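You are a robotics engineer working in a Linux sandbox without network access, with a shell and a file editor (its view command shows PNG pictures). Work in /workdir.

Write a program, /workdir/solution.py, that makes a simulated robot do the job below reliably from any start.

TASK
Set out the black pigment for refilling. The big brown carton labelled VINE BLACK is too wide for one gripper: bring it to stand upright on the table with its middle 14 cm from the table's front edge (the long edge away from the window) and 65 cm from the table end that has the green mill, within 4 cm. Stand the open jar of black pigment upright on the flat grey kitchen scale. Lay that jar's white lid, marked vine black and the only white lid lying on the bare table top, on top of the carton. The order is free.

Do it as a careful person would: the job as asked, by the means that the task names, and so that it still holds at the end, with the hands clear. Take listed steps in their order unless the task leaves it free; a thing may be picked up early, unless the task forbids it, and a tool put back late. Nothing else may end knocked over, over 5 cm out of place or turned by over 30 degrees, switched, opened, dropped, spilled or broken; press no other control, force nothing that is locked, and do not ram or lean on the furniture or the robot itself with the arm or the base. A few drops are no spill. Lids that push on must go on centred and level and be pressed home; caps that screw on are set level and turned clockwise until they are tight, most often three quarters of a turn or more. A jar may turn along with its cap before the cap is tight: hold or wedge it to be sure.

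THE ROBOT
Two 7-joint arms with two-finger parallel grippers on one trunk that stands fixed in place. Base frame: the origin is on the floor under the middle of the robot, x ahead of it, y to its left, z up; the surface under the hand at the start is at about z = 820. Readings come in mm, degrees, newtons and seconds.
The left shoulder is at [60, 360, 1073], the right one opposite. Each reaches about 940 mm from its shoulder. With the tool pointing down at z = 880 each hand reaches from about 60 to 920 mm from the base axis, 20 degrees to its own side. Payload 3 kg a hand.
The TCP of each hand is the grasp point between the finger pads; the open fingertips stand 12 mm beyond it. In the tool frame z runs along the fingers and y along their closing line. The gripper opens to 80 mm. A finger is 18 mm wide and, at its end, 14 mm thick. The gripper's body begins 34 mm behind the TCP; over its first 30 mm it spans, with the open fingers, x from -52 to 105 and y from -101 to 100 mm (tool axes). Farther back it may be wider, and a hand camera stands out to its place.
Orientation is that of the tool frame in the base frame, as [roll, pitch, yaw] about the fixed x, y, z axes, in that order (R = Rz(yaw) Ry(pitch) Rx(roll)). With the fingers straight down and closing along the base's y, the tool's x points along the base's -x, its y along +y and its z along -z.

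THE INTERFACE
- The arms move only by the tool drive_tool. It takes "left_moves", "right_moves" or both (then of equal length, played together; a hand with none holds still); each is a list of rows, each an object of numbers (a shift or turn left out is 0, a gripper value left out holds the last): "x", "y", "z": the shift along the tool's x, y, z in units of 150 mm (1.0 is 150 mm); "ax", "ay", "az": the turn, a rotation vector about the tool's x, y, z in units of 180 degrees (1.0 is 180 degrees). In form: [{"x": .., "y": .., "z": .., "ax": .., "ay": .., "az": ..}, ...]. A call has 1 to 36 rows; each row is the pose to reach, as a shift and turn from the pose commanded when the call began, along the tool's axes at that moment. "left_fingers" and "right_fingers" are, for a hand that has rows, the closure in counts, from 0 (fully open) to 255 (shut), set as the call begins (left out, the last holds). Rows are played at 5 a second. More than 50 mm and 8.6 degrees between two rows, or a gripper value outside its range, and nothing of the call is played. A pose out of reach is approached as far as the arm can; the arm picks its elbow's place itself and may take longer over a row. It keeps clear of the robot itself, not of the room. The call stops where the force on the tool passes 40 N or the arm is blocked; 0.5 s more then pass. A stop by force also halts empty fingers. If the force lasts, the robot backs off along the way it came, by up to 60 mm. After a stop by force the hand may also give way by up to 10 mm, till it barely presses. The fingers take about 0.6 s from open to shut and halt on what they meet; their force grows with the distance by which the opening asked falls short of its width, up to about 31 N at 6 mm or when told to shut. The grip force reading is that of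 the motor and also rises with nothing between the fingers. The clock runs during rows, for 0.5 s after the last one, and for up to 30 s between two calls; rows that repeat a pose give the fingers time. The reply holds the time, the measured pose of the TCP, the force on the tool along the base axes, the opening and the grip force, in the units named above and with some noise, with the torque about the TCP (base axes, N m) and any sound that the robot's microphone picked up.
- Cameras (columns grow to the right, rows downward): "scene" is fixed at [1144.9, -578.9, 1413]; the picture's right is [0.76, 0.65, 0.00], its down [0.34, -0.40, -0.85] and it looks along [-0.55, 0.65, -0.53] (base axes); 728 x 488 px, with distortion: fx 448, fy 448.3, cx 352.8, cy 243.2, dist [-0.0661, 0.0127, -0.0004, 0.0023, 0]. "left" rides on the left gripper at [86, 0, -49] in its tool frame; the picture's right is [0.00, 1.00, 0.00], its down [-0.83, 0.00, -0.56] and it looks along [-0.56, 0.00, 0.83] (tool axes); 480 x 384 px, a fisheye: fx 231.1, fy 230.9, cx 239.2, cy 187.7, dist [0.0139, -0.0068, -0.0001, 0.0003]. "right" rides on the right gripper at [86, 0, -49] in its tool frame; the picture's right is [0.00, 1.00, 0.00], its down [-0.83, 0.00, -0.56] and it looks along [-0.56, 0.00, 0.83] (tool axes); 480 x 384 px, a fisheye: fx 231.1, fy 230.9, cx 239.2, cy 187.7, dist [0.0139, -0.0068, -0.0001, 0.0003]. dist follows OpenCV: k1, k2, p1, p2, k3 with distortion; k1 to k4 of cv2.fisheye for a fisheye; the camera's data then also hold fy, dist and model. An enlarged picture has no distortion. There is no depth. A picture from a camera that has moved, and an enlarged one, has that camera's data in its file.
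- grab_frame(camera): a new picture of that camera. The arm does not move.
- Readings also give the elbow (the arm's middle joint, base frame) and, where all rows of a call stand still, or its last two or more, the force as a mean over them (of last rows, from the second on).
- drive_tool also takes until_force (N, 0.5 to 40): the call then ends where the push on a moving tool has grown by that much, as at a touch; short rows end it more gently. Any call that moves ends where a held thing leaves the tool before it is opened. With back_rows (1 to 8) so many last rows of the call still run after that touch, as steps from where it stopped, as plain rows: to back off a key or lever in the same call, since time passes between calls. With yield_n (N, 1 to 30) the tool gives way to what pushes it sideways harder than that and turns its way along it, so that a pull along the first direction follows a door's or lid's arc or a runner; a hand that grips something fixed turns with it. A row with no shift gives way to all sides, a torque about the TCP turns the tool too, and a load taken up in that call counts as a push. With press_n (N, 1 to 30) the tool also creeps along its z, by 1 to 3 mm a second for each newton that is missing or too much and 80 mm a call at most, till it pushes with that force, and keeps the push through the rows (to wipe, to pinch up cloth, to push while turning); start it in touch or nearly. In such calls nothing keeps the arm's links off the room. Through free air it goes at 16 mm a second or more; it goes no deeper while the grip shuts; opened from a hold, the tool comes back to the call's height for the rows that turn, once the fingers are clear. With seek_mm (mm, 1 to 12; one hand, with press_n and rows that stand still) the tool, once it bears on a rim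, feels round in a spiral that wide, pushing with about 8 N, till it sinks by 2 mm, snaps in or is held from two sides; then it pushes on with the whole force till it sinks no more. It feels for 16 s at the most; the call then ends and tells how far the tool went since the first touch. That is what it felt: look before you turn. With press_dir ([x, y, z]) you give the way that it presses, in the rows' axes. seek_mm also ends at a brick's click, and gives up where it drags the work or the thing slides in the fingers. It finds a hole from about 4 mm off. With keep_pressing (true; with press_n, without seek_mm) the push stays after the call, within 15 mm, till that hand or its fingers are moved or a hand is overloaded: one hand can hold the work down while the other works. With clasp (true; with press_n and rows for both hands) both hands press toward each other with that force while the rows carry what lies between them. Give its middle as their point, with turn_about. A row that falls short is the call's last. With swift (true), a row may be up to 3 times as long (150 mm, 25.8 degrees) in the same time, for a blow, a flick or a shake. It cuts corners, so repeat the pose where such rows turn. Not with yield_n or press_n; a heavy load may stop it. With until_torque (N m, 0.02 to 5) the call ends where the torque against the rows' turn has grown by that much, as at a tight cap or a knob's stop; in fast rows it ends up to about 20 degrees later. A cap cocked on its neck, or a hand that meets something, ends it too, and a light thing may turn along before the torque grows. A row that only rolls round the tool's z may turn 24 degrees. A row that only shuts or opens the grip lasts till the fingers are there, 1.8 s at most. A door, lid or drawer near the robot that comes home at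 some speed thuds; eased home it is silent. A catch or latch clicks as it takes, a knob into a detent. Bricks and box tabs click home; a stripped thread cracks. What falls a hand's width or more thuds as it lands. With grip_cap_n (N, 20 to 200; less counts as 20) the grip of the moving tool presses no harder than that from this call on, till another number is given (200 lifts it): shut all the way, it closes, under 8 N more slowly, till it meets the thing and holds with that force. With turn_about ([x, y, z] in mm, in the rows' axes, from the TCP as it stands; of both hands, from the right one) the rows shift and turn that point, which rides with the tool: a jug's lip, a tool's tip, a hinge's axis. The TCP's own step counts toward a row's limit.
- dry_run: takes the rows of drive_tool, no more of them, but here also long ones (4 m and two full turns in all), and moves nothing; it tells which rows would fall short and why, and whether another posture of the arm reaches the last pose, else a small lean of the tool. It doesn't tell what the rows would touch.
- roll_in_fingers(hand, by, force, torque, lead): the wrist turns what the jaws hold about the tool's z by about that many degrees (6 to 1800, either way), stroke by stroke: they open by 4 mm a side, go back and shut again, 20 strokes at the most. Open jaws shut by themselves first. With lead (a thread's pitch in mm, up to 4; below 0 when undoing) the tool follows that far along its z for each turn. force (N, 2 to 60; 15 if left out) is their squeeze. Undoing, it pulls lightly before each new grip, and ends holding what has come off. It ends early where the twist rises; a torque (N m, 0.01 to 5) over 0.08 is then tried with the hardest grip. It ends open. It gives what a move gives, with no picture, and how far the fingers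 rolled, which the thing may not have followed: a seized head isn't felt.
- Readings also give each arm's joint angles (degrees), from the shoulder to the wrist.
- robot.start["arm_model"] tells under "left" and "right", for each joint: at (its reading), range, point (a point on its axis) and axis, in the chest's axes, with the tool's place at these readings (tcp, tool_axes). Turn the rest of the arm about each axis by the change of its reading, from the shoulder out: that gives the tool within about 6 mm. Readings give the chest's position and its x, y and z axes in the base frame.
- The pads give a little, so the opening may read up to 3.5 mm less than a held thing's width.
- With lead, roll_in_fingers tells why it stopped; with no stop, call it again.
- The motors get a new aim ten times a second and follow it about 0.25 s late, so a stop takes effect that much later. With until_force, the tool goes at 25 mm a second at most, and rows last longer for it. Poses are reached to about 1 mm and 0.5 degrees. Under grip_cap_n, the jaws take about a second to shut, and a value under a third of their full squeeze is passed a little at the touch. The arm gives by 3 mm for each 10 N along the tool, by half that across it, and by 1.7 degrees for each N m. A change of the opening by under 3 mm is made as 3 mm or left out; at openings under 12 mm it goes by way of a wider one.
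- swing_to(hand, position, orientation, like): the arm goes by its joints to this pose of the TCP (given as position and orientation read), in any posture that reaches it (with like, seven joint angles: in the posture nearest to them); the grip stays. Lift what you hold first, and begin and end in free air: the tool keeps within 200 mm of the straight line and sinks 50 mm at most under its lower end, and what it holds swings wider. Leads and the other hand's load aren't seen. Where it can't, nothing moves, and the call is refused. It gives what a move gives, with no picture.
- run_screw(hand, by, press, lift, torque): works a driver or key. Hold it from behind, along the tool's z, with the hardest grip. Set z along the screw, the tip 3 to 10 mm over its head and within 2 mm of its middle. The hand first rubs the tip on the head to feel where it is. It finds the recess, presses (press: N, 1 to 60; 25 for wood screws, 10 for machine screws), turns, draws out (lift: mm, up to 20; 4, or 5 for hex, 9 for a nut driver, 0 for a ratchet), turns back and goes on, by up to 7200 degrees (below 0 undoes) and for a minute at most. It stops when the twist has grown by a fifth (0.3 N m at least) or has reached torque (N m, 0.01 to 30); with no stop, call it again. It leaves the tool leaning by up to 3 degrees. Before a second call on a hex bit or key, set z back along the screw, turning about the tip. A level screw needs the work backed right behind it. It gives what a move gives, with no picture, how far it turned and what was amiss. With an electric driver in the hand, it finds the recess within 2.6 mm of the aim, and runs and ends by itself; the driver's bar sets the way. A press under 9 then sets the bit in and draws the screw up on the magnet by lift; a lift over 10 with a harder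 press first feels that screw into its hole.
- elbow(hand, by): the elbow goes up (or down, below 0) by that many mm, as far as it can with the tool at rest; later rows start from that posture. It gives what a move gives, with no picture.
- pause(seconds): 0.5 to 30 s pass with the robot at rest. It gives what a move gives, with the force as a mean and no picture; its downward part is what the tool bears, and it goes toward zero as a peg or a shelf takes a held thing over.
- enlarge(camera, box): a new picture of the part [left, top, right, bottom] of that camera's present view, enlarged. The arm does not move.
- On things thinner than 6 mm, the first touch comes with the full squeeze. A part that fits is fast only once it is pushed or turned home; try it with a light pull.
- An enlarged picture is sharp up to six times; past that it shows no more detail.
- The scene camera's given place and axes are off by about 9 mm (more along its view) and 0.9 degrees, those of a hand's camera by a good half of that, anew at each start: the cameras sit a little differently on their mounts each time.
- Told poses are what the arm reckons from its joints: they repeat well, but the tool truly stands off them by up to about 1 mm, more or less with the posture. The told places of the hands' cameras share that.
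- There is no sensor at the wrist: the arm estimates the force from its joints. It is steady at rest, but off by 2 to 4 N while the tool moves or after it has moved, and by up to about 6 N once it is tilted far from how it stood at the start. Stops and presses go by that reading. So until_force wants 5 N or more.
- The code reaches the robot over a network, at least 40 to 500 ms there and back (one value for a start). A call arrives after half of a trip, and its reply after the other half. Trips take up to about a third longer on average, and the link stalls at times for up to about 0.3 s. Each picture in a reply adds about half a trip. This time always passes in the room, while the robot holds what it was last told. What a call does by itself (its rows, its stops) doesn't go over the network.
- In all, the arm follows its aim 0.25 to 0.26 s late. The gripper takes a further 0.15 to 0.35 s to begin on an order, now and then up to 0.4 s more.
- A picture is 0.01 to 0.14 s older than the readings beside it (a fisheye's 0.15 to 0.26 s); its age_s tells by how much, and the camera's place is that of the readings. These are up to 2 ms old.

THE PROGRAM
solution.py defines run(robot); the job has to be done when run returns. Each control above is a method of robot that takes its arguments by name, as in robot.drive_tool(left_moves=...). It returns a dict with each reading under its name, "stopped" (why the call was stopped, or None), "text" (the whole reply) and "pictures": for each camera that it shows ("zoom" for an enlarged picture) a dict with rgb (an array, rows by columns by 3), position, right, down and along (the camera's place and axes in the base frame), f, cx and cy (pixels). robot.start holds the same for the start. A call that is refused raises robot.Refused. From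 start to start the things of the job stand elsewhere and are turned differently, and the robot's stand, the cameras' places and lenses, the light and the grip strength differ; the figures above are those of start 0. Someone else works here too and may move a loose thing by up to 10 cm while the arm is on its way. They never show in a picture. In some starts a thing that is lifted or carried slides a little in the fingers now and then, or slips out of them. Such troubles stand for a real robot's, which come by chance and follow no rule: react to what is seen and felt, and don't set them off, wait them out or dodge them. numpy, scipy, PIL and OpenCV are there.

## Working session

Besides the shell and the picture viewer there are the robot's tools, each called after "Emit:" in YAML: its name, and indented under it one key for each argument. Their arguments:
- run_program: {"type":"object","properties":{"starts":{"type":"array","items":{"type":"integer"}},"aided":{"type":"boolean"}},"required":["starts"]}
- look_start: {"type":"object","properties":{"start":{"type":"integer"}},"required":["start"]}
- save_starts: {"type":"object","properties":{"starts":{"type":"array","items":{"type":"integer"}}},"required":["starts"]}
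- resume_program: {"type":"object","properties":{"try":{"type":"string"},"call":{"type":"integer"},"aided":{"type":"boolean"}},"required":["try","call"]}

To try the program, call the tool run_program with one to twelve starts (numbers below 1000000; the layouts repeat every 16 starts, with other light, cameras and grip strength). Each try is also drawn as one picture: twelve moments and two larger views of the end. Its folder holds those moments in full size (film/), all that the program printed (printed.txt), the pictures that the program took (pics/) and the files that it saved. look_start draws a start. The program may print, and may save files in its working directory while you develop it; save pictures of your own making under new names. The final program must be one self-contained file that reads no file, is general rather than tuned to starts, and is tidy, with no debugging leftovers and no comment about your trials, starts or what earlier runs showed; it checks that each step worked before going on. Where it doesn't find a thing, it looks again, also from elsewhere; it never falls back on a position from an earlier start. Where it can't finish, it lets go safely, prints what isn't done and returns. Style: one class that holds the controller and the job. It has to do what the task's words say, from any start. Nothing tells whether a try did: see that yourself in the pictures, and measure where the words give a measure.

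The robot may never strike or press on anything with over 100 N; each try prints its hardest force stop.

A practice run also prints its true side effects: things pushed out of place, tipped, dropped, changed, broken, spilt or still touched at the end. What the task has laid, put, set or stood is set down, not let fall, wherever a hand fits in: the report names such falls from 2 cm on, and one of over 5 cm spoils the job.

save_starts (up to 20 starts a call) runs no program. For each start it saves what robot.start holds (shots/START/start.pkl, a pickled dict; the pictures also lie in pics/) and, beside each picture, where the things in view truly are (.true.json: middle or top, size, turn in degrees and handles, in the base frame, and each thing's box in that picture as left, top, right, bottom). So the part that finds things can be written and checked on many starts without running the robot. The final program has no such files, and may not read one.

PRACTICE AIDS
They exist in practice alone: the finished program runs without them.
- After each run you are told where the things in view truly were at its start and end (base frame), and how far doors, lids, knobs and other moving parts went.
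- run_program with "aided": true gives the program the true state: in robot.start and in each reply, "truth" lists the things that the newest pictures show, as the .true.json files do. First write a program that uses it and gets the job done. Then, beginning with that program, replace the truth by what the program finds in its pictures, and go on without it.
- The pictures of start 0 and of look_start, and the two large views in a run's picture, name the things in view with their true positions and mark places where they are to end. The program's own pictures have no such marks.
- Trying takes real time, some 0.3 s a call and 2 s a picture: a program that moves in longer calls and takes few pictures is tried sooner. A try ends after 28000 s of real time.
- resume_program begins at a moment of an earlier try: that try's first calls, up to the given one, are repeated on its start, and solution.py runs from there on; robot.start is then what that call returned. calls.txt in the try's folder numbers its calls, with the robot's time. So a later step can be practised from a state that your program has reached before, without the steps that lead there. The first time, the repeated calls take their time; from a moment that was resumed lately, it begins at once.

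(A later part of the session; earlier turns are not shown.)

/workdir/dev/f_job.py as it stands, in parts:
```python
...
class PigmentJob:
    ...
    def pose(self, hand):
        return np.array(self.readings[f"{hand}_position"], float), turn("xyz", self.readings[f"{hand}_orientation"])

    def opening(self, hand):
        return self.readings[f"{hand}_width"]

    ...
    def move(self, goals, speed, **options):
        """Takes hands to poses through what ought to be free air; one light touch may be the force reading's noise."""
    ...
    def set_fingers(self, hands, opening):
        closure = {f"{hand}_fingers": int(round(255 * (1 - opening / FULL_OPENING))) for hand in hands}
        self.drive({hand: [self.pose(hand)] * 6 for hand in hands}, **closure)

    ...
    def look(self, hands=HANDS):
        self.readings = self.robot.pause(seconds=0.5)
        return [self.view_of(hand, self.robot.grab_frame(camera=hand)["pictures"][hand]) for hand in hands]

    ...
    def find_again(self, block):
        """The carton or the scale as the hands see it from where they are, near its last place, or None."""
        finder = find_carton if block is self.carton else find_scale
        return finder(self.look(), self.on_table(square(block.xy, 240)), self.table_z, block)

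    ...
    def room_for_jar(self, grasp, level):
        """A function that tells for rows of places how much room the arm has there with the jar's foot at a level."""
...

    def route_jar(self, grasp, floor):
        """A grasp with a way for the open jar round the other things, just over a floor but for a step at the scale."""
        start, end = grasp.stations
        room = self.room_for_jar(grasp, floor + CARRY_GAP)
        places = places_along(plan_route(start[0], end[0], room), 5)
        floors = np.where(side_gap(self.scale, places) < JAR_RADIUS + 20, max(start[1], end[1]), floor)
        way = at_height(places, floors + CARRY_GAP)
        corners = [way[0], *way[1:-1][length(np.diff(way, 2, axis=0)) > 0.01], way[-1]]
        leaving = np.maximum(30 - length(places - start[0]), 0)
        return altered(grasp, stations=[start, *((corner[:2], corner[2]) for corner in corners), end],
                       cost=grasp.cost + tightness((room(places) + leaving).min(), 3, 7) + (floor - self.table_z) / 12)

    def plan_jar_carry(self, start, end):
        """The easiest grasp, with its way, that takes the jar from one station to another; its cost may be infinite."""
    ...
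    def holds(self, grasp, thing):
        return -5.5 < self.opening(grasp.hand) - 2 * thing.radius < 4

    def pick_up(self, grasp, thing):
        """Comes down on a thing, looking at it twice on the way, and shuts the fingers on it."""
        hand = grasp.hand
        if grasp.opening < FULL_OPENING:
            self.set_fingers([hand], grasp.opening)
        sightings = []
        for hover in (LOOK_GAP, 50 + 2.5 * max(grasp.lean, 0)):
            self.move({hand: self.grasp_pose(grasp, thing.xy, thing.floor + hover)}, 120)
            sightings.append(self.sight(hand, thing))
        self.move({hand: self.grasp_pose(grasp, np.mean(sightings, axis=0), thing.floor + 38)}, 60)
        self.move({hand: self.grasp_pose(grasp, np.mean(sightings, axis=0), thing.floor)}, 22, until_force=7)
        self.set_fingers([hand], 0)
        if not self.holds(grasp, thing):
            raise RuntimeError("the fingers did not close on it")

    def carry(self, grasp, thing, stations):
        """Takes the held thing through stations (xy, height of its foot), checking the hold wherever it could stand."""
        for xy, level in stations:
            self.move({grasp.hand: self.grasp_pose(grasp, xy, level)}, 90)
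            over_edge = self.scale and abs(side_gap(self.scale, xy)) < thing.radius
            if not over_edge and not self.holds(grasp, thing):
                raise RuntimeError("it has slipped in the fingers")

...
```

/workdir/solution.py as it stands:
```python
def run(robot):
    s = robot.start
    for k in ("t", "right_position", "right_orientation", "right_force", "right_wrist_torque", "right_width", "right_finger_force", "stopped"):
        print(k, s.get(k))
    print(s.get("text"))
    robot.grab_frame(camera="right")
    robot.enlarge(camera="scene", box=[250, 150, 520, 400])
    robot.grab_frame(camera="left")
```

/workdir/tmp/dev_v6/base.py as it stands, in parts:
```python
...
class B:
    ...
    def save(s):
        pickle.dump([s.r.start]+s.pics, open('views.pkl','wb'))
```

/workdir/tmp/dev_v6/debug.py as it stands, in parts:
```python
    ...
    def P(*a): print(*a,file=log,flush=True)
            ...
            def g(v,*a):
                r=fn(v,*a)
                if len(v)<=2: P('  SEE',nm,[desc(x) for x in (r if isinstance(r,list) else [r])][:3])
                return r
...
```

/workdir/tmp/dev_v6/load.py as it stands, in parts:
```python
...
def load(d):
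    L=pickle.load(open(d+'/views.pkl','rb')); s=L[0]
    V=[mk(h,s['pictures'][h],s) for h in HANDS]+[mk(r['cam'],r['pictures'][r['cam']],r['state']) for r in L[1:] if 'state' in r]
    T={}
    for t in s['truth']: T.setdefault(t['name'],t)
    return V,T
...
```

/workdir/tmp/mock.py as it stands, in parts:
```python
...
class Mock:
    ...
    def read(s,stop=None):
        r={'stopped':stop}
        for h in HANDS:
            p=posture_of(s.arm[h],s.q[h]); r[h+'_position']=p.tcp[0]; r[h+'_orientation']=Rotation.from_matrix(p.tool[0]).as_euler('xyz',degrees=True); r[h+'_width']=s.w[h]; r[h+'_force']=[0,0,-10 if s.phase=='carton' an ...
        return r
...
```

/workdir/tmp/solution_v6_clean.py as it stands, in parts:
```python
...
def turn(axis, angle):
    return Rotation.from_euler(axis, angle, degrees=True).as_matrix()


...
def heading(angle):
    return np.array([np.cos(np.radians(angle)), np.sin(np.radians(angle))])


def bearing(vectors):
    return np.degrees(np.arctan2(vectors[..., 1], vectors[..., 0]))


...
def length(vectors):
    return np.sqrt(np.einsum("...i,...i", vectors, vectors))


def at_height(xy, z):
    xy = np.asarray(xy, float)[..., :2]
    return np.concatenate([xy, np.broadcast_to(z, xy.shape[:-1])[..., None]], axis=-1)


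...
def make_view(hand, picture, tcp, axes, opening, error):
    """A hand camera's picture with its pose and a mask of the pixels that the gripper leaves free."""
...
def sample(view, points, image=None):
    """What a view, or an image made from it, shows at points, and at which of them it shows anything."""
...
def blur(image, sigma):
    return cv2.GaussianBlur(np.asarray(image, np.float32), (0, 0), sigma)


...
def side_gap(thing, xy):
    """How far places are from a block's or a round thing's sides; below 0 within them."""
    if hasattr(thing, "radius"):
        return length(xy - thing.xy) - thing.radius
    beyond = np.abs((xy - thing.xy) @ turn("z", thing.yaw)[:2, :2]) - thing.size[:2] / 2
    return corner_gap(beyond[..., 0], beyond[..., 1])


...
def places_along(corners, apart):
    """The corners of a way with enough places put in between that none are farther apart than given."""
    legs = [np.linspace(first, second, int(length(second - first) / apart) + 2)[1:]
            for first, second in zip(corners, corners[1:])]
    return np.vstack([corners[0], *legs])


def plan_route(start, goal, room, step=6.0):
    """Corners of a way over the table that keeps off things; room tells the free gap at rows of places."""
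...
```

```bash
cd /workdir; cp tmp/solution_v6_clean.py solution.py; python3 -c "
from PIL import Image
import glob
fs=[sorted(glob.glob('runs/%s_start1600/pics/*_right.png'%n))[-1] for n in ('022','021')]
ims=[Image.open(f).convert('RGB').crop((100,130,380,384)).resize((756,686),Image.LANCZOS) for f in fs]; print(fs)
W=Image.new('RGB',(sum(i.width for i in ims),686)); x=0
for i in ims: W.paste(i,(x,0)); x+=i.width
W.save('tmp/s1600d.png')
"; cat build.sh; ls dev; cat dev/z*.py dev/debug*.py 2>/dev/null | head -120
```

```text
['runs/022_start1600/pics/224_right.png', 'runs/021_start1600/pics/225_right.png']
cd /workdir; cat dev/[a-f]_*.py > solution.py
if [ -n "$1" ]; then cat dev/debug.py >> solution.py; echo "MODE='$1'; TRIES=${2:-4}" >> solution.py; fi
python3 -c "import ast;ast.parse(open('/workdir/solution.py').read())"
a_head.py
b_geom.py
base.py
baseq.py
c_table.py
d_things.py
debug.py
e_plan.py
f_job.py
load.py
survey.py


# ---- development harness
import pickle as _pk, time as _tm
def run(robot):
    log=open('log.txt','w'); stocks=[]
    def P(*a): print(*a,file=log,flush=True)
    def r1(v): return [round(float(x),1) for x in v]
    def truth(r):
        out=[];seen=set()
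        for t in r.get('truth',[]):
            n=t['name']
            if n in('stock carton','jar lid','pigment jar') and n not in seen:
                seen.add(n); out.append('%s %s y%d t%d'%(n.split()[-1],[int(x) for x in t['centre']],t['yaw'],t['tilt']))
        return out
    class W:
        start=robot.start; Refused=robot.Refused; n=0; last=[]
        def __getattr__(s,name):
            def f(**kw):
                try: r=getattr(robot,name)(**kw); W.n+=1
                except robot.Refused as e: P('  REFUSED',name,kw.get('hand'),kw.get('position'),e); raise
                tr=truth(r); ch=[t for t in tr if t not in W.last]; W.last=tr or W.last
                if name=='drive_tool':
                    hs=[h for h in HANDS if h+'_moves' in kw]
                    P('  #%d t%.0f n%d'%(W.n,r['t'],len(kw[hs[0]+'_moves'])),' '.join('%s=%s'%(k[-7:],v) for k,v in kw.items() if 'moves' not in k),*['%s%s F%s w%.1f'%(h[0].upper(),r1(r[h+'_position']),[round(x) for x in r[h+'_force']],r[h+'_width']) for h in hs],'STOP '+r['stopped'].replace('the force on the tool changed by as much as was asked','TOUCH').split(';')[0][:130] if r['stopped'] else '',*ch)
                    if 'short' in r['text'] or 'sound' in r['text'].lower(): P('  TEXT',[x for x in r['text'].split('\n') if 'short' in x or 'sound' in x.lower()])
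                elif name=='swing_to': h=kw['hand']; P('  #%d t%.0f swing'%(W.n,r['t']),h[0].upper(),r1(r[h+'_position']),'dq',[round(a-b) for a,b in zip(r[h+'_joint angles'],kw['like'])],r['stopped'] or '',*ch)
                elif name=='dry_run': P('  #%d dry'%W.n,r['text'][:200])
                elif ch: P('  #%d'%W.n,name,*ch)
                return r
            return f
    def desc(t): return t and '%s z%.0f s%.2f%s'%(r1(t.xy),t.floor,t.score,' y%.1f'%t.yaw if hasattr(t,'yaw') else ' tone%.2f'%t.tone if hasattr(t,'tone') else '')
    class D(PigmentJob):
        def look(s,hands=HANDS):
            v=super().look(hands); stocks.append((W.n,[SimpleNamespace(**{**vars(x),'rgb':x.rgb.astype(np.uint8)}) for x in v],s.readings.get('truth'),s.table_z,{k:v for k,v in s.readings.items() if k not in('pictures','truth')})); return v
        def take_stock(s,v):
            t=_tm.process_time(); r=super().take_stock(v)
            P('STOCK',len(v),'goal',s.corner and r1(s.carton_goal()),'| carton',desc(s.carton),'| scale',desc(s.scale),'| jar',desc(s.jar),'| lid',desc(s.lid),'| others',len(s.other_jars),'%.1fs'%(_tm.process_time()-t)); return r
        def take(s,g,th):
            P('GRASP',g.hand,'tw',g.twist,'lean',g.lean,'open',g.opening,'cost %.1f'%g.cost,[[int(x[0][0]),int(x[0][1]),int(x[1]-s.table_z)] for x in g.stations[1:-1]]); super().take(g,th)
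        dropped=set()
        def carry(s,g,th,st):
            key='lid' if th is s.lid else 'jar'+g.hand
            if MODE=='drop' and key not in s.dropped and key!='jarleft' and len(st)>1:
                s.dropped.add(key); rng=np.random.default_rng(int(abs(s.table_z)*1e6)%99991)
                k=int(rng.integers(1,len(st))); f=rng.uniform(.1,.9); super().carry(g,th,st[:k])
                s.move({g.hand:s.grasp_pose(g,st[k-1][0]*(1-f)+st[k][0]*f,st[k-1][1]*(1-f)+st[k][1]*f)},90)
                P('INJECTED DROP',key,r1(s.pose(g.hand)[0])); s.set_fingers([g.hand],62); s.set_fingers([g.hand],0); raise RuntimeError('injected drop')
            super().carry(g,th,st)
        def plan_clasp(s,goal):
            c=super().plan_clasp(goal); P('CLASP',round(c.yaw),c.edge,c.skew,c.lean,[[int(x) for x in a] for a in c.places]); return c
    for nm in ('find_carton','find_jars','find_lids','find_scale'):
        def wrapf(fn,nm=nm):
            def g(v,*a):
                r=fn(v,*a)
                if len(v)<=2: P('  SEE',nm,[desc(x) for x in (r if isinstance(r,list) else [r])][:3])
                return r
            return g
        globals()[nm]=wrapf(globals()[nm])
    import builtins
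    globals()['print']=lambda *a,**k: (builtins.print(*a,**k), 'file' in k or builtins.print('PRINT',*a,file=log))
    class F(D):
        def survey(s):
            s.T={}; s.note(robot.start); return []
        def note(s,r):
            T={}
            for t in r['truth']: T.setdefault(t['name'],t)
            s.T.update(T)
        def look_round(s): s.note(s.readings); s.take_stock([])
        def take_stock(s,v):
            T=s.T; z=820.; s.corner=SimpleNamespace(xy=np.array(T['table front']['top'][:2])-[125,1000],yaw=0.)
            rnd=lambda c,r,h:SimpleNamespace(xy=np.array(c[:2],float),floor=z if c[2]<850 else c[2]-h/2,radius=r,height=h)
            s.carton=SimpleNamespace(xy=np.array(T['stock carton']['centre'][:2]),yaw=wrap(T['stock carton']['yaw'],180),size=CARTON,floor=z)
            s.scale=SimpleNamespace(xy=s.corner.xy+[385,580],yaw=-3.,size=SCALE,floor=z)
            s.jar=s.lid=None; return True
        def confirm_carton(s):
            try: super().confirm_carton()
            except RuntimeError as e: P('  (would fail)',e)
            s.note(s.readings); xy=np.array(s.T['stock carton']['centre'][:2])
            if length(xy-s.carton.xy)>10: raise RuntimeError('moved')
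            return xy
    t0=_tm.time(); job=(F if MODE=='fast' else D)(W())
    try: job.work(TRIES)
    finally:
        P('real',round(_tm.time()-t0)); _pk.dump((job.mount_error,stocks),open('looks.pkl','wb'))
```

View /workdir/tmp/s1600d.png

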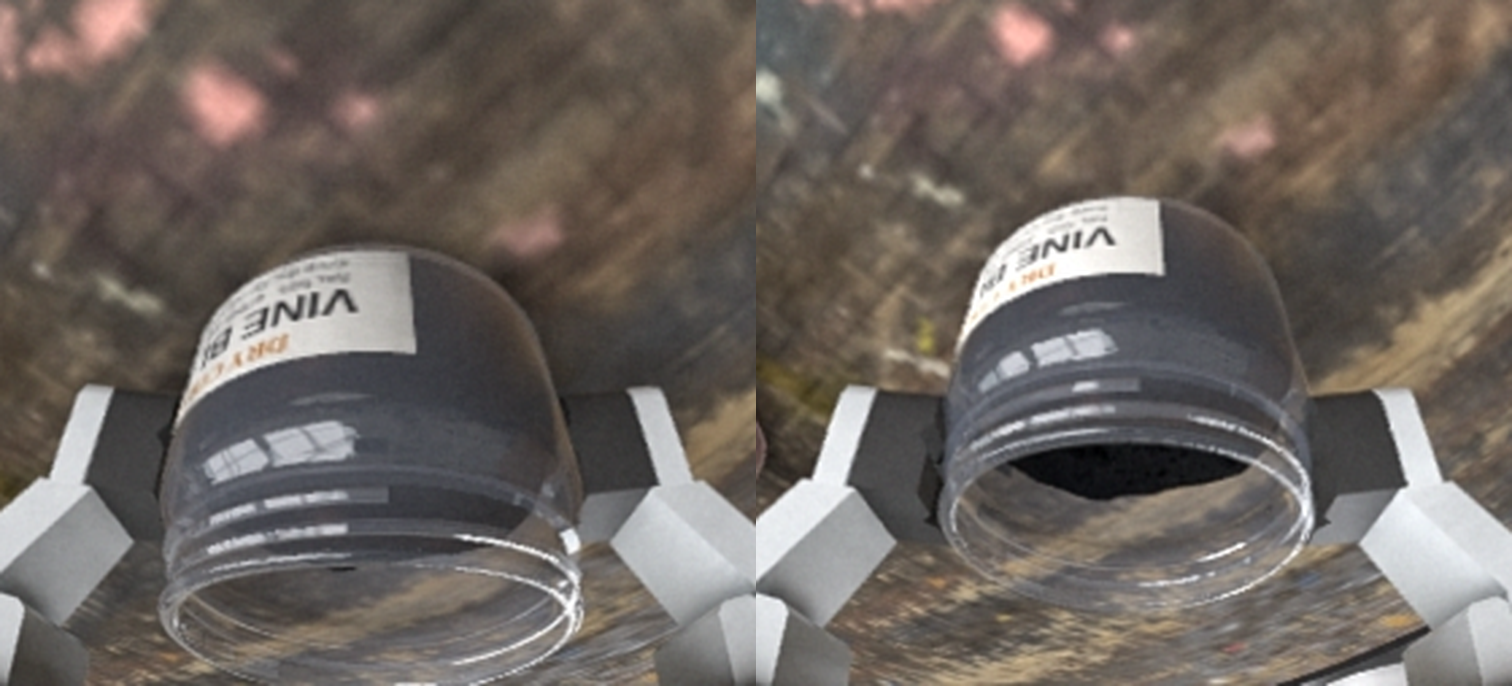

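```bash
cd /workdir; python3 - <<'EOF'
import re,glob
rows=[]
for f in sorted(glob.glob('runs/01[2-8]_*/log.txt')):
    cur=None
    for l in open(f):
        m=re.search(r' w(\d+\.\d)',l)
        if 'fingers=255' in l and m: cur=[float(m.group(1))]; continue
        if cur is not None and 'fingers=' in l:
            rows.append((f.split('/')[1],cur)); cur=None
        elif cur is not None and m and l.startswith('  #'): cur.append(float(m.group(1)))
import numpy as np
d=[(n,c[0],min(c)-c[0],max(c)-c[0],c) for n,c in rows if c[0]>40]
print(len(d),'holds; first opening',np.percentile([x[1] for x in d],[0,5,50,95,100]))
print('drop',np.round(np.sort([x[2] for x in d]),1)[:40]); print('rise',np.round(np.sort([x[3] for x in d]),1)[-15:])
for x in d:
    if x[2]<-0.9 or x[3]>0.9: print(x[0],x[4])
EOF
grep -n "def holds" -A32 dev/f_job.py | head -5; grep -n "^def " dev/d_things.py
```

```text
166 holds; first opening [47.6   50.625 52.2   54.6   54.8  ]
drop [-2.8 -2.1 -0.7 -0.5 -0.5 -0.4 -0.3 -0.3 -0.3 -0.3 -0.3 -0.2 -0.1 -0.1
 -0.1 -0.1 -0.1  0.   0.   0.   0.   0.   0.   0.   0.   0.   0.   0.
  0.   0.   0.   0.   0.   0.   0.   0.   0.   0.   0.   0. ]
rise [0. 0. 0. 0. 0. 0. 0. 0. 0. 0. 0. 0. 0. 0. 0.]
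015_start28 [50.9, 50.9, 48.8, 48.8, 48.8]
017_start57 [51.6, 49.6, 48.8, 48.8, 48.8]
491:    def holds(self, grasp, thing):
492-        return -5.5 < self.opening(grasp.hand) - 2 * thing.radius < 4
493-
494-    def pick_up(self, grasp, thing):
495-        """Comes down on a thing, looking at it twice on the way, and shuts the fingers on it."""
3:def log_colours(view):
13:def ramp(values, low, high):
17:def roughness(view):
22:def peaks(score, places, least, apart):
32:def mouth_contrast(views, places, floor, mouth=21.0, inner=25.5, fill=22.0):
67:def find_jars(views, area, floor):
88:def blackest(jars):
93:def find_shaken_jars(views, area, floor, ring=22.5):
113:def find_lids(views, area, floor):
151:def clearest(things, least):
155:def outline_steps(view, image, poses, size, floor, spread):
174:def guess_blocks(views, area, size, floor, likeness, last_seen, step=4.0):
198:def fit_block(views, guesses, size, floor, tint):
221:def find_carton(views, area, floor, last_seen):
230:def find_scale(views, area, floor, last_seen):
```

```bash
cd /workdir; grep -H "fingers=255" runs/01[2-8]_*/log.txt | awk '{for(i=1;i<=NF;i++) if($i ~ /^w[0-9]/) print substr($i,2), $1, $6,$7,$8}' | sort -n | awk '$1>30' | head -16; sed -n 488,562p dev/f_job.py | head -5; cat tmp/mock.py | head -80
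```

```text
47.6 runs/018_start58/log.txt: R[766.0, -36.8, 869.2]
47.8 runs/018_start63/log.txt: R[767.4, -36.6, 868.6]
48.4 runs/018_start60/log.txt: R[748.3, 8.8, 874.5]
48.8 runs/017_start59/log.txt: R[828.1, -100.4, 878.8]
49.3 runs/018_start62/log.txt: R[787.6, -92.9, 879.0]
49.7 runs/018_start64/log.txt: R[838.8, -167.0, 878.9]
50.0 runs/017_start58/log.txt: R[773.8, -88.5, 879.5]
50.1 runs/018_start59/log.txt: R[813.6, -68.5, 879.5]
50.6 runs/014_start11/log.txt: L[769.9, 466.2, 846.8]
50.7 runs/016_start40/log.txt: R[730.5, 10.6, 845.5]
50.7 runs/017_start59/log.txt: R[638.3, 168.2, 846.2]
50.7 runs/018_start58/log.txt: R[760.5, 7.0, 846.4]
50.8 runs/014_start1/log.txt: L[703.5, 246.5, 845.7]
50.8 runs/014_start4/log.txt: R[755.9, 13.4, 846.2]
50.8 runs/015_start17/log.txt: L[701.3, 247.3, 845.2]
50.8 runs/015_start27/log.txt: L[771.3, 464.6, 846.3]
            raise RuntimeError("it is not where it was")
        return seen.xy

    def holds(self, grasp, thing):
        return -5.5 < self.opening(grasp.hand) - 2 * thing.radius < 4
exec(open('/workdir/tmp/lk.py').read())
import copy
# layout offsets relative to the table front
CL=pickle.load(open('/workdir/tmp/cluster_rel.pkl','rb'))
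def rnd(xy,r,h,z=820.): return SimpleNamespace(xy=np.array(xy[:2],float),floor=z,radius=r,height=h)
class Mock:
    class Refused(Exception): pass
    def __init__(s,n):
        s.start=pickle.load(open('/workdir/shots/%d/start.pkl'%n,'rb'))
        T={}
        for f in sorted(glob.glob('/workdir/shots/%d/pics/*.true.json'%n),key=lambda f:'scene' not in f):
            d=json.load(open(f)); d=d if isinstance(d,list) else next(v for v in d.values() if isinstance(v,list))
            for t in d: T.setdefault(t['name'],t)
        f=np.array(T['table front']['top'][:2],float)
        s.corner=SimpleNamespace(xy=f-[125,1000],yaw=0.)
        s.carton=SimpleNamespace(xy=np.array(T['stock carton']['centre'][:2],float),yaw=wrap(T['stock carton']['yaw'],180),size=CARTON,floor=820.)
        s.scale=SimpleNamespace(xy=f+[260,-420],yaw=-3.,size=SCALE,floor=820.,pan=f+[278,-421])
        s.jar=rnd(T['pigment jar']['centre'],27.5,47); s.lid=rnd(f+[245,-240],28,10)
        s.others=[rnd(f+c,27.5,47) for c in CL]
        s.arm={h:make_arm(s.start,h) for h in HANDS}
        for a in s.arm.values(): a.low[3]=31
        s.q={h:np.array([s.start[h+'_joint angles']],float) for h in HANDS}; s.w={h:80. for h in HANDS}; s.notes=[]; s.held=None; s.phase=''
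    def read(s,stop=None):
        r={'stopped':stop}
        for h in HANDS:
            p=posture_of(s.arm[h],s.q[h]); r[h+'_position']=p.tcp[0]; r[h+'_orientation']=Rotation.from_matrix(p.tool[0]).as_euler('xyz',degrees=True); r[h+'_width']=s.w[h]; r[h+'_force']=[0,0,-10 if s.phase=='carton' and 958<p.tcp[0][2]<980 else 0]; r[h+'_joint angles']=s.q[h][0]
        return r
    def check(s,h,Q,kind):
        p=posture_of(s.arm[h],Q); B=arm_balls(s.arm[h],p); F=finger_balls(p,[s.w[h]]*len(Q))
        tall=[s.carton]+([s.lid] if s.lid.floor>900 and s.phase!='lid' else [])
        if kind=='swing':
            c=min(clearance(B,tall).min(),clearance(F,tall).min())
            if c<25: s.notes.append('swing %s %s %.0f'%(s.phase,h[0],c))
        elif s.phase=='carton':
            c=clearance(B,s.others+[s.jar,s.scale]).min()
            if c<4: s.notes.append('clasp-arm %.0f'%c)
        else:
            c=clearance(B,tall).min(); d=clearance(B,s.others+[s.scale]).min(); e=clearance(F,s.others+(tall if s.phase=='jar' else [])).min()
            if c<6 or d<3 or e<0: s.notes.append('%s %s carton %.0f low %.0f fing %.0f'%(s.phase,h[0],c,d,e))
    def track(s,h,rows):
        p=posture_of(s.arm[h],s.q[h]); q=s.q[h]; Q=[q[0]]
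        for r in rows:
            tcp=p.tcp[0]+p.tool[0]@np.array([r['x'],r['y'],r['z']])*150; ax=p.tool[0]@Rotation.from_rotvec(np.array([r['ax'],r['ay'],r['az']])*np.pi).as_matrix()
            n=reach_for(s.arm[h],q,tcp[None],ax[None])
            if n.spare[0]<0: return np.array(Q),False
            q=n.joints; Q.append(q[0])
        return np.array(Q),True
    def dry_run(s,**kw):
        return {'text':'every row is in reach' if all(s.track(h,kw[h+'_moves'])[1] for h in HANDS if h+'_moves' in kw) else 'short'}
    def drive_tool(s,**kw):
        for h in HANDS:
            if h+'_moves' in kw:
                if h+'_fingers' in kw: s.w[h]=max(80*(1-kw[h+'_fingers']/255),53 if s.phase!='carton' else 0); continue
                rows=kw[h+'_moves']; Q,ok=s.track(h,rows[2:-1:3]+rows[-1:]); s.q[h]=Q[-1:]; s.check(h,Q,'drive')
                if not ok: s.notes.append('short '+s.phase)
        return s.read()
    def swing_to(s,hand,position,orientation,like):
        n=reach_for(s.arm[hand],np.array([like]),np.array([position]),turn('xyz',orientation)[None])
        if n.spare[0]<0: s.notes.append('refused'); raise s.Refused('no way')
        s.check(hand,np.linspace(s.q[hand][0],n.joints[0],25),'swing'); s.q[hand]=n.joints
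        return s.read()
class J(PigmentJob):
    def look(s,hands=HANDS): return []
    def survey(s):
        for p in EDGE_LOOKS+WORK_LOOKS[:2]: s.look_from(p)
        s.corner=s.robot.corner; return []
    def take_stock(s,v):
        r=s.robot; s.carton,s.scale,s.jar,s.lid,s.other_jars=r.carton,r.scale,r.jar,r.lid,r.others; return True
    def find_again(s,b): return b
    def sight(s,h,t,*a): return t.xy
    def touch_down(s,h,low): s.glide({h:(at_height(s.pose(h)[0],low+8),)},50); return True
    def take_carton(s,g):
        s.robot.phase='carton'; on=s.lid.floor>900; super().take_carton(g)
        if on: s.lid.xy=s.carton.xy
    def carry_carton(s,c):
        s.info.append('C(%d,%d,%d)'%(c.edge,c.skew,c.lean)); s.glide(s.clasp_poses(c,c.places[0],0),50); super().carry_carton(c)
    def take(s,g,th):
        s.robot.phase='jar' if th is s.jar else 'lid'
        s.info.append('%s(%s %d %d c%.1f%s)'%(s.robot.phase[0].upper(),g.hand[0],g.twist,g.lean,g.cost,' '+str(g.stations[-1][0].astype(int)) if g.stations[-1][1]<825 else ''))
        super().take(g,th); th.xy,th.floor=g.stations[-1]
```

```bash
cd /workdir; python3 - <<'EOF'
import re
p='dev/d_things.py'; s=open(p).read()
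s=s.replace('''def find_lids(views, area, floor):''','''def wall_patterns(view, feet):
    """The pattern on that side of the jar which faces a view, as a unit vector for each row of places of its foot."""
    arc = (JAR_RADIUS - 1) * heading(bearing(view.position - feet[0]) + np.arange(-40, 41, 2)).T
    wall = np.array([at_height(arc, z) for z in np.arange(3, JAR_HEIGHT, 0.5)])
    shades, _ = sample(view, feet[:, None, None] + wall, np.log(blur(view.rgb.mean(axis=2), 1.0) + 10))
    patterns = (shades[:, 3:] - shades[:, :-3]).reshape(len(feet), -1)
    return patterns / (length(patterns)[:, None] + 1e-9)


def find_lids(views, area, floor):''')
open(p,'w').write(s)
p='dev/f_job.py'; s=open(p).read()
old=s[s.index('    def holds(self, grasp, thing):'):s.index('    def pick_up(self')]
s=s.replace(old,'''    def held_patterns(self, grasp, slides):
        """The pattern that the hand's camera sees on the held jar, had that slid down by each of some lengths."""
        view, = self.look([grasp.hand])
        return wall_patterns(view, self.pose(grasp.hand)[0] - np.outer(grasp.height + slides, UP))

    def has_slipped(self, grasp, thing):
        """Whether the held thing feels or, if it is the jar, looks other than when the fingers shut on it."""
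        if abs(self.opening(grasp.hand) - grasp.held_opening) > 1.5:
            return True
        if thing is not self.jar:
            return False
        slides = np.arange(-2, 25, 0.5)
        return slides[(self.held_patterns(grasp, slides) @ grasp.held_pattern).argmax()] > CARRY_GAP / 2

''')
s=s.replace('''        if not self.holds(grasp, thing):
            raise RuntimeError("the fingers did not close on it")
''','''        grasp.held_opening = self.opening(hand)
        if not -6 < grasp.held_opening - 2 * thing.radius < 4:
            raise RuntimeError("the fingers did not close on it")
        if thing is self.jar:
            grasp.held_pattern, = self.held_patterns(grasp, np.zeros(1))
''')
s=s.replace("if not over_edge and not self.holds(grasp, thing):","if not over_edge and self.has_slipped(grasp, thing):")
old=s[s.index('    def route_jar(self'):s.index('        leaving = np.maximum')]
s=s.replace(old,'''    def route_jar(self, grasp, floor):
        """A grasp with a way for the open jar round the other things, just over a floor but for a step at the scale.

        The way has a station short of the scale, whose edge would catch the foot of a jar that has slid in the fingers.
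        """
        start, end = grasp.stations
        room = self.room_for_jar(grasp, floor + CARRY_GAP)
        places = places_along(plan_route(start[0], end[0], room), 5)
        at_scale = side_gap(self.scale, places) < JAR_RADIUS + 20
        way = at_height(places, np.where(at_scale, max(start[1], end[1]), floor) + CARRY_GAP)
        halts = (length(np.diff(way, 2, axis=0)) > 0.01) | (at_scale[1:-1] & ~at_scale[:-2])
        corners = [way[0], *way[1:-1][halts], way[-1]]
''')
open(p,'w').write(s)
p='dev/debug.py'; s=open(p).read()
s=s.replace('''        def plan_clasp(s,goal):''','''        def held_patterns(s,g,sl):
            r=super().held_patterns(g,sl)
            if len(sl)>1:
                c=r@g.held_pattern; k=c.argmax(); far=np.abs(sl-sl[k])>2
                tj=[t for t in s.readings.get('truth',[]) if t['name']=='pigment jar'][:1]
                P('  SLIDE %.1f ncc %.2f next %.2f'%(sl[k],c[k],c[far].max()),'lean',g.lean,'true',['%.1f'%(s.pose(g.hand)[0][2]-g.height-t['centre'][2]+23.5) for t in tj])
            return r
        slid=set()
        def pick_up(s,g,th):
            super().pick_up(g,th)
            if MODE=='slide' and th is s.jar and g.hand not in s.slid:
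                s.slid.add(g.hand); d=float(np.random.default_rng(int(abs(s.pose(g.hand)[0][0])*1e3)).uniform(3,16))
                P('INJECTED SLIDE %.1f'%d); s.set_fingers([g.hand],62); s.move({g.hand:(s.pose(g.hand)[0]+d*UP,)},30); s.set_fingers([g.hand],0)
                if g.hand=='right': g.held_opening=s.opening(g.hand)
        def plan_clasp(s,goal):''')
open(p,'w').write(s)
p='tmp/mock.py'; s=open(p).read()
s=s.replace("    def find_again(s,b): return b\n","    def find_again(s,b): return b\n    def held_patterns(s,g,sl): return -np.abs(sl)[:,None]+1\n")
open(p,'w').write(s)
EOF
bash build.sh; cat > tmp/slide.py <<'EOF'
exec(open('/workdir/solution.py').read())
import json
from PIL import Image
def V(f,tcp,o,w):
    p=json.load(open(f+'.json')); p['rgb']=np.array(Image.open(f+'.png').convert('RGB'))
    return make_view('right',p,np.array(tcp),turn('xyz',o),w,np.zeros(6))
t0=[707.7,66.1,845.9]; a=V('runs/022_start1600/pics/224_right',t0,[179.9,-7.8,-46.9],52.6)
ref,=wall_patterns(a,np.array([t0])-26*UP); sl=np.arange(-2,25,.5)
for f,t,o in (('022_start1600/pics/224',t0,[179.9,-7.8,-46.9]),('021_start1600/pics/225',[707.0,66.3,878.7],[-179.8,-7.8,-46.5]),('020_start1600/pics/226',[809.4,-94.8,883.2],[-179.8,-8.1,-60.2])):
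    c=wall_patterns(V('runs/'+f+'_right',t,o,50),np.array(t)-np.outer(26+sl,UP))@ref
    print(f,sl[c.argmax()],np.round(c[::2],2))
EOF
python3 tmp/slide.py
```

```text
022_start1600/pics/224 0.0 [ 0.09  0.6   1.    0.61  0.11 -0.05 -0.04 -0.05 -0.09 -0.12 -0.16 -0.2
 -0.25 -0.22 -0.04  0.13  0.15  0.12  0.09  0.05  0.05  0.09 -0.01 -0.27
 -0.47 -0.46 -0.3 ]
021_start1600/pics/225 15.5 [ 0.03  0.1   0.05  0.08  0.16  0.03 -0.16 -0.17 -0.11 -0.14 -0.19 -0.2
 -0.18 -0.11 -0.04  0.09  0.42  0.82  0.81  0.4   0.07 -0.03 -0.03 -0.05
 -0.09 -0.13 -0.18]
020_start1600/pics/226 1.0 [ 0.1   0.09  0.14  0.19  0.11  0.01 -0.03 -0.02 -0.   -0.05 -0.12 -0.14
 -0.06  0.    0.01  0.01  0.01 -0.02 -0.03 -0.03 -0.1  -0.18 -0.2  -0.17
 -0.15 -0.1  -0.04]
```

```bash
cd /workdir; bash build.sh slide 8
```

```text
(no output)
```

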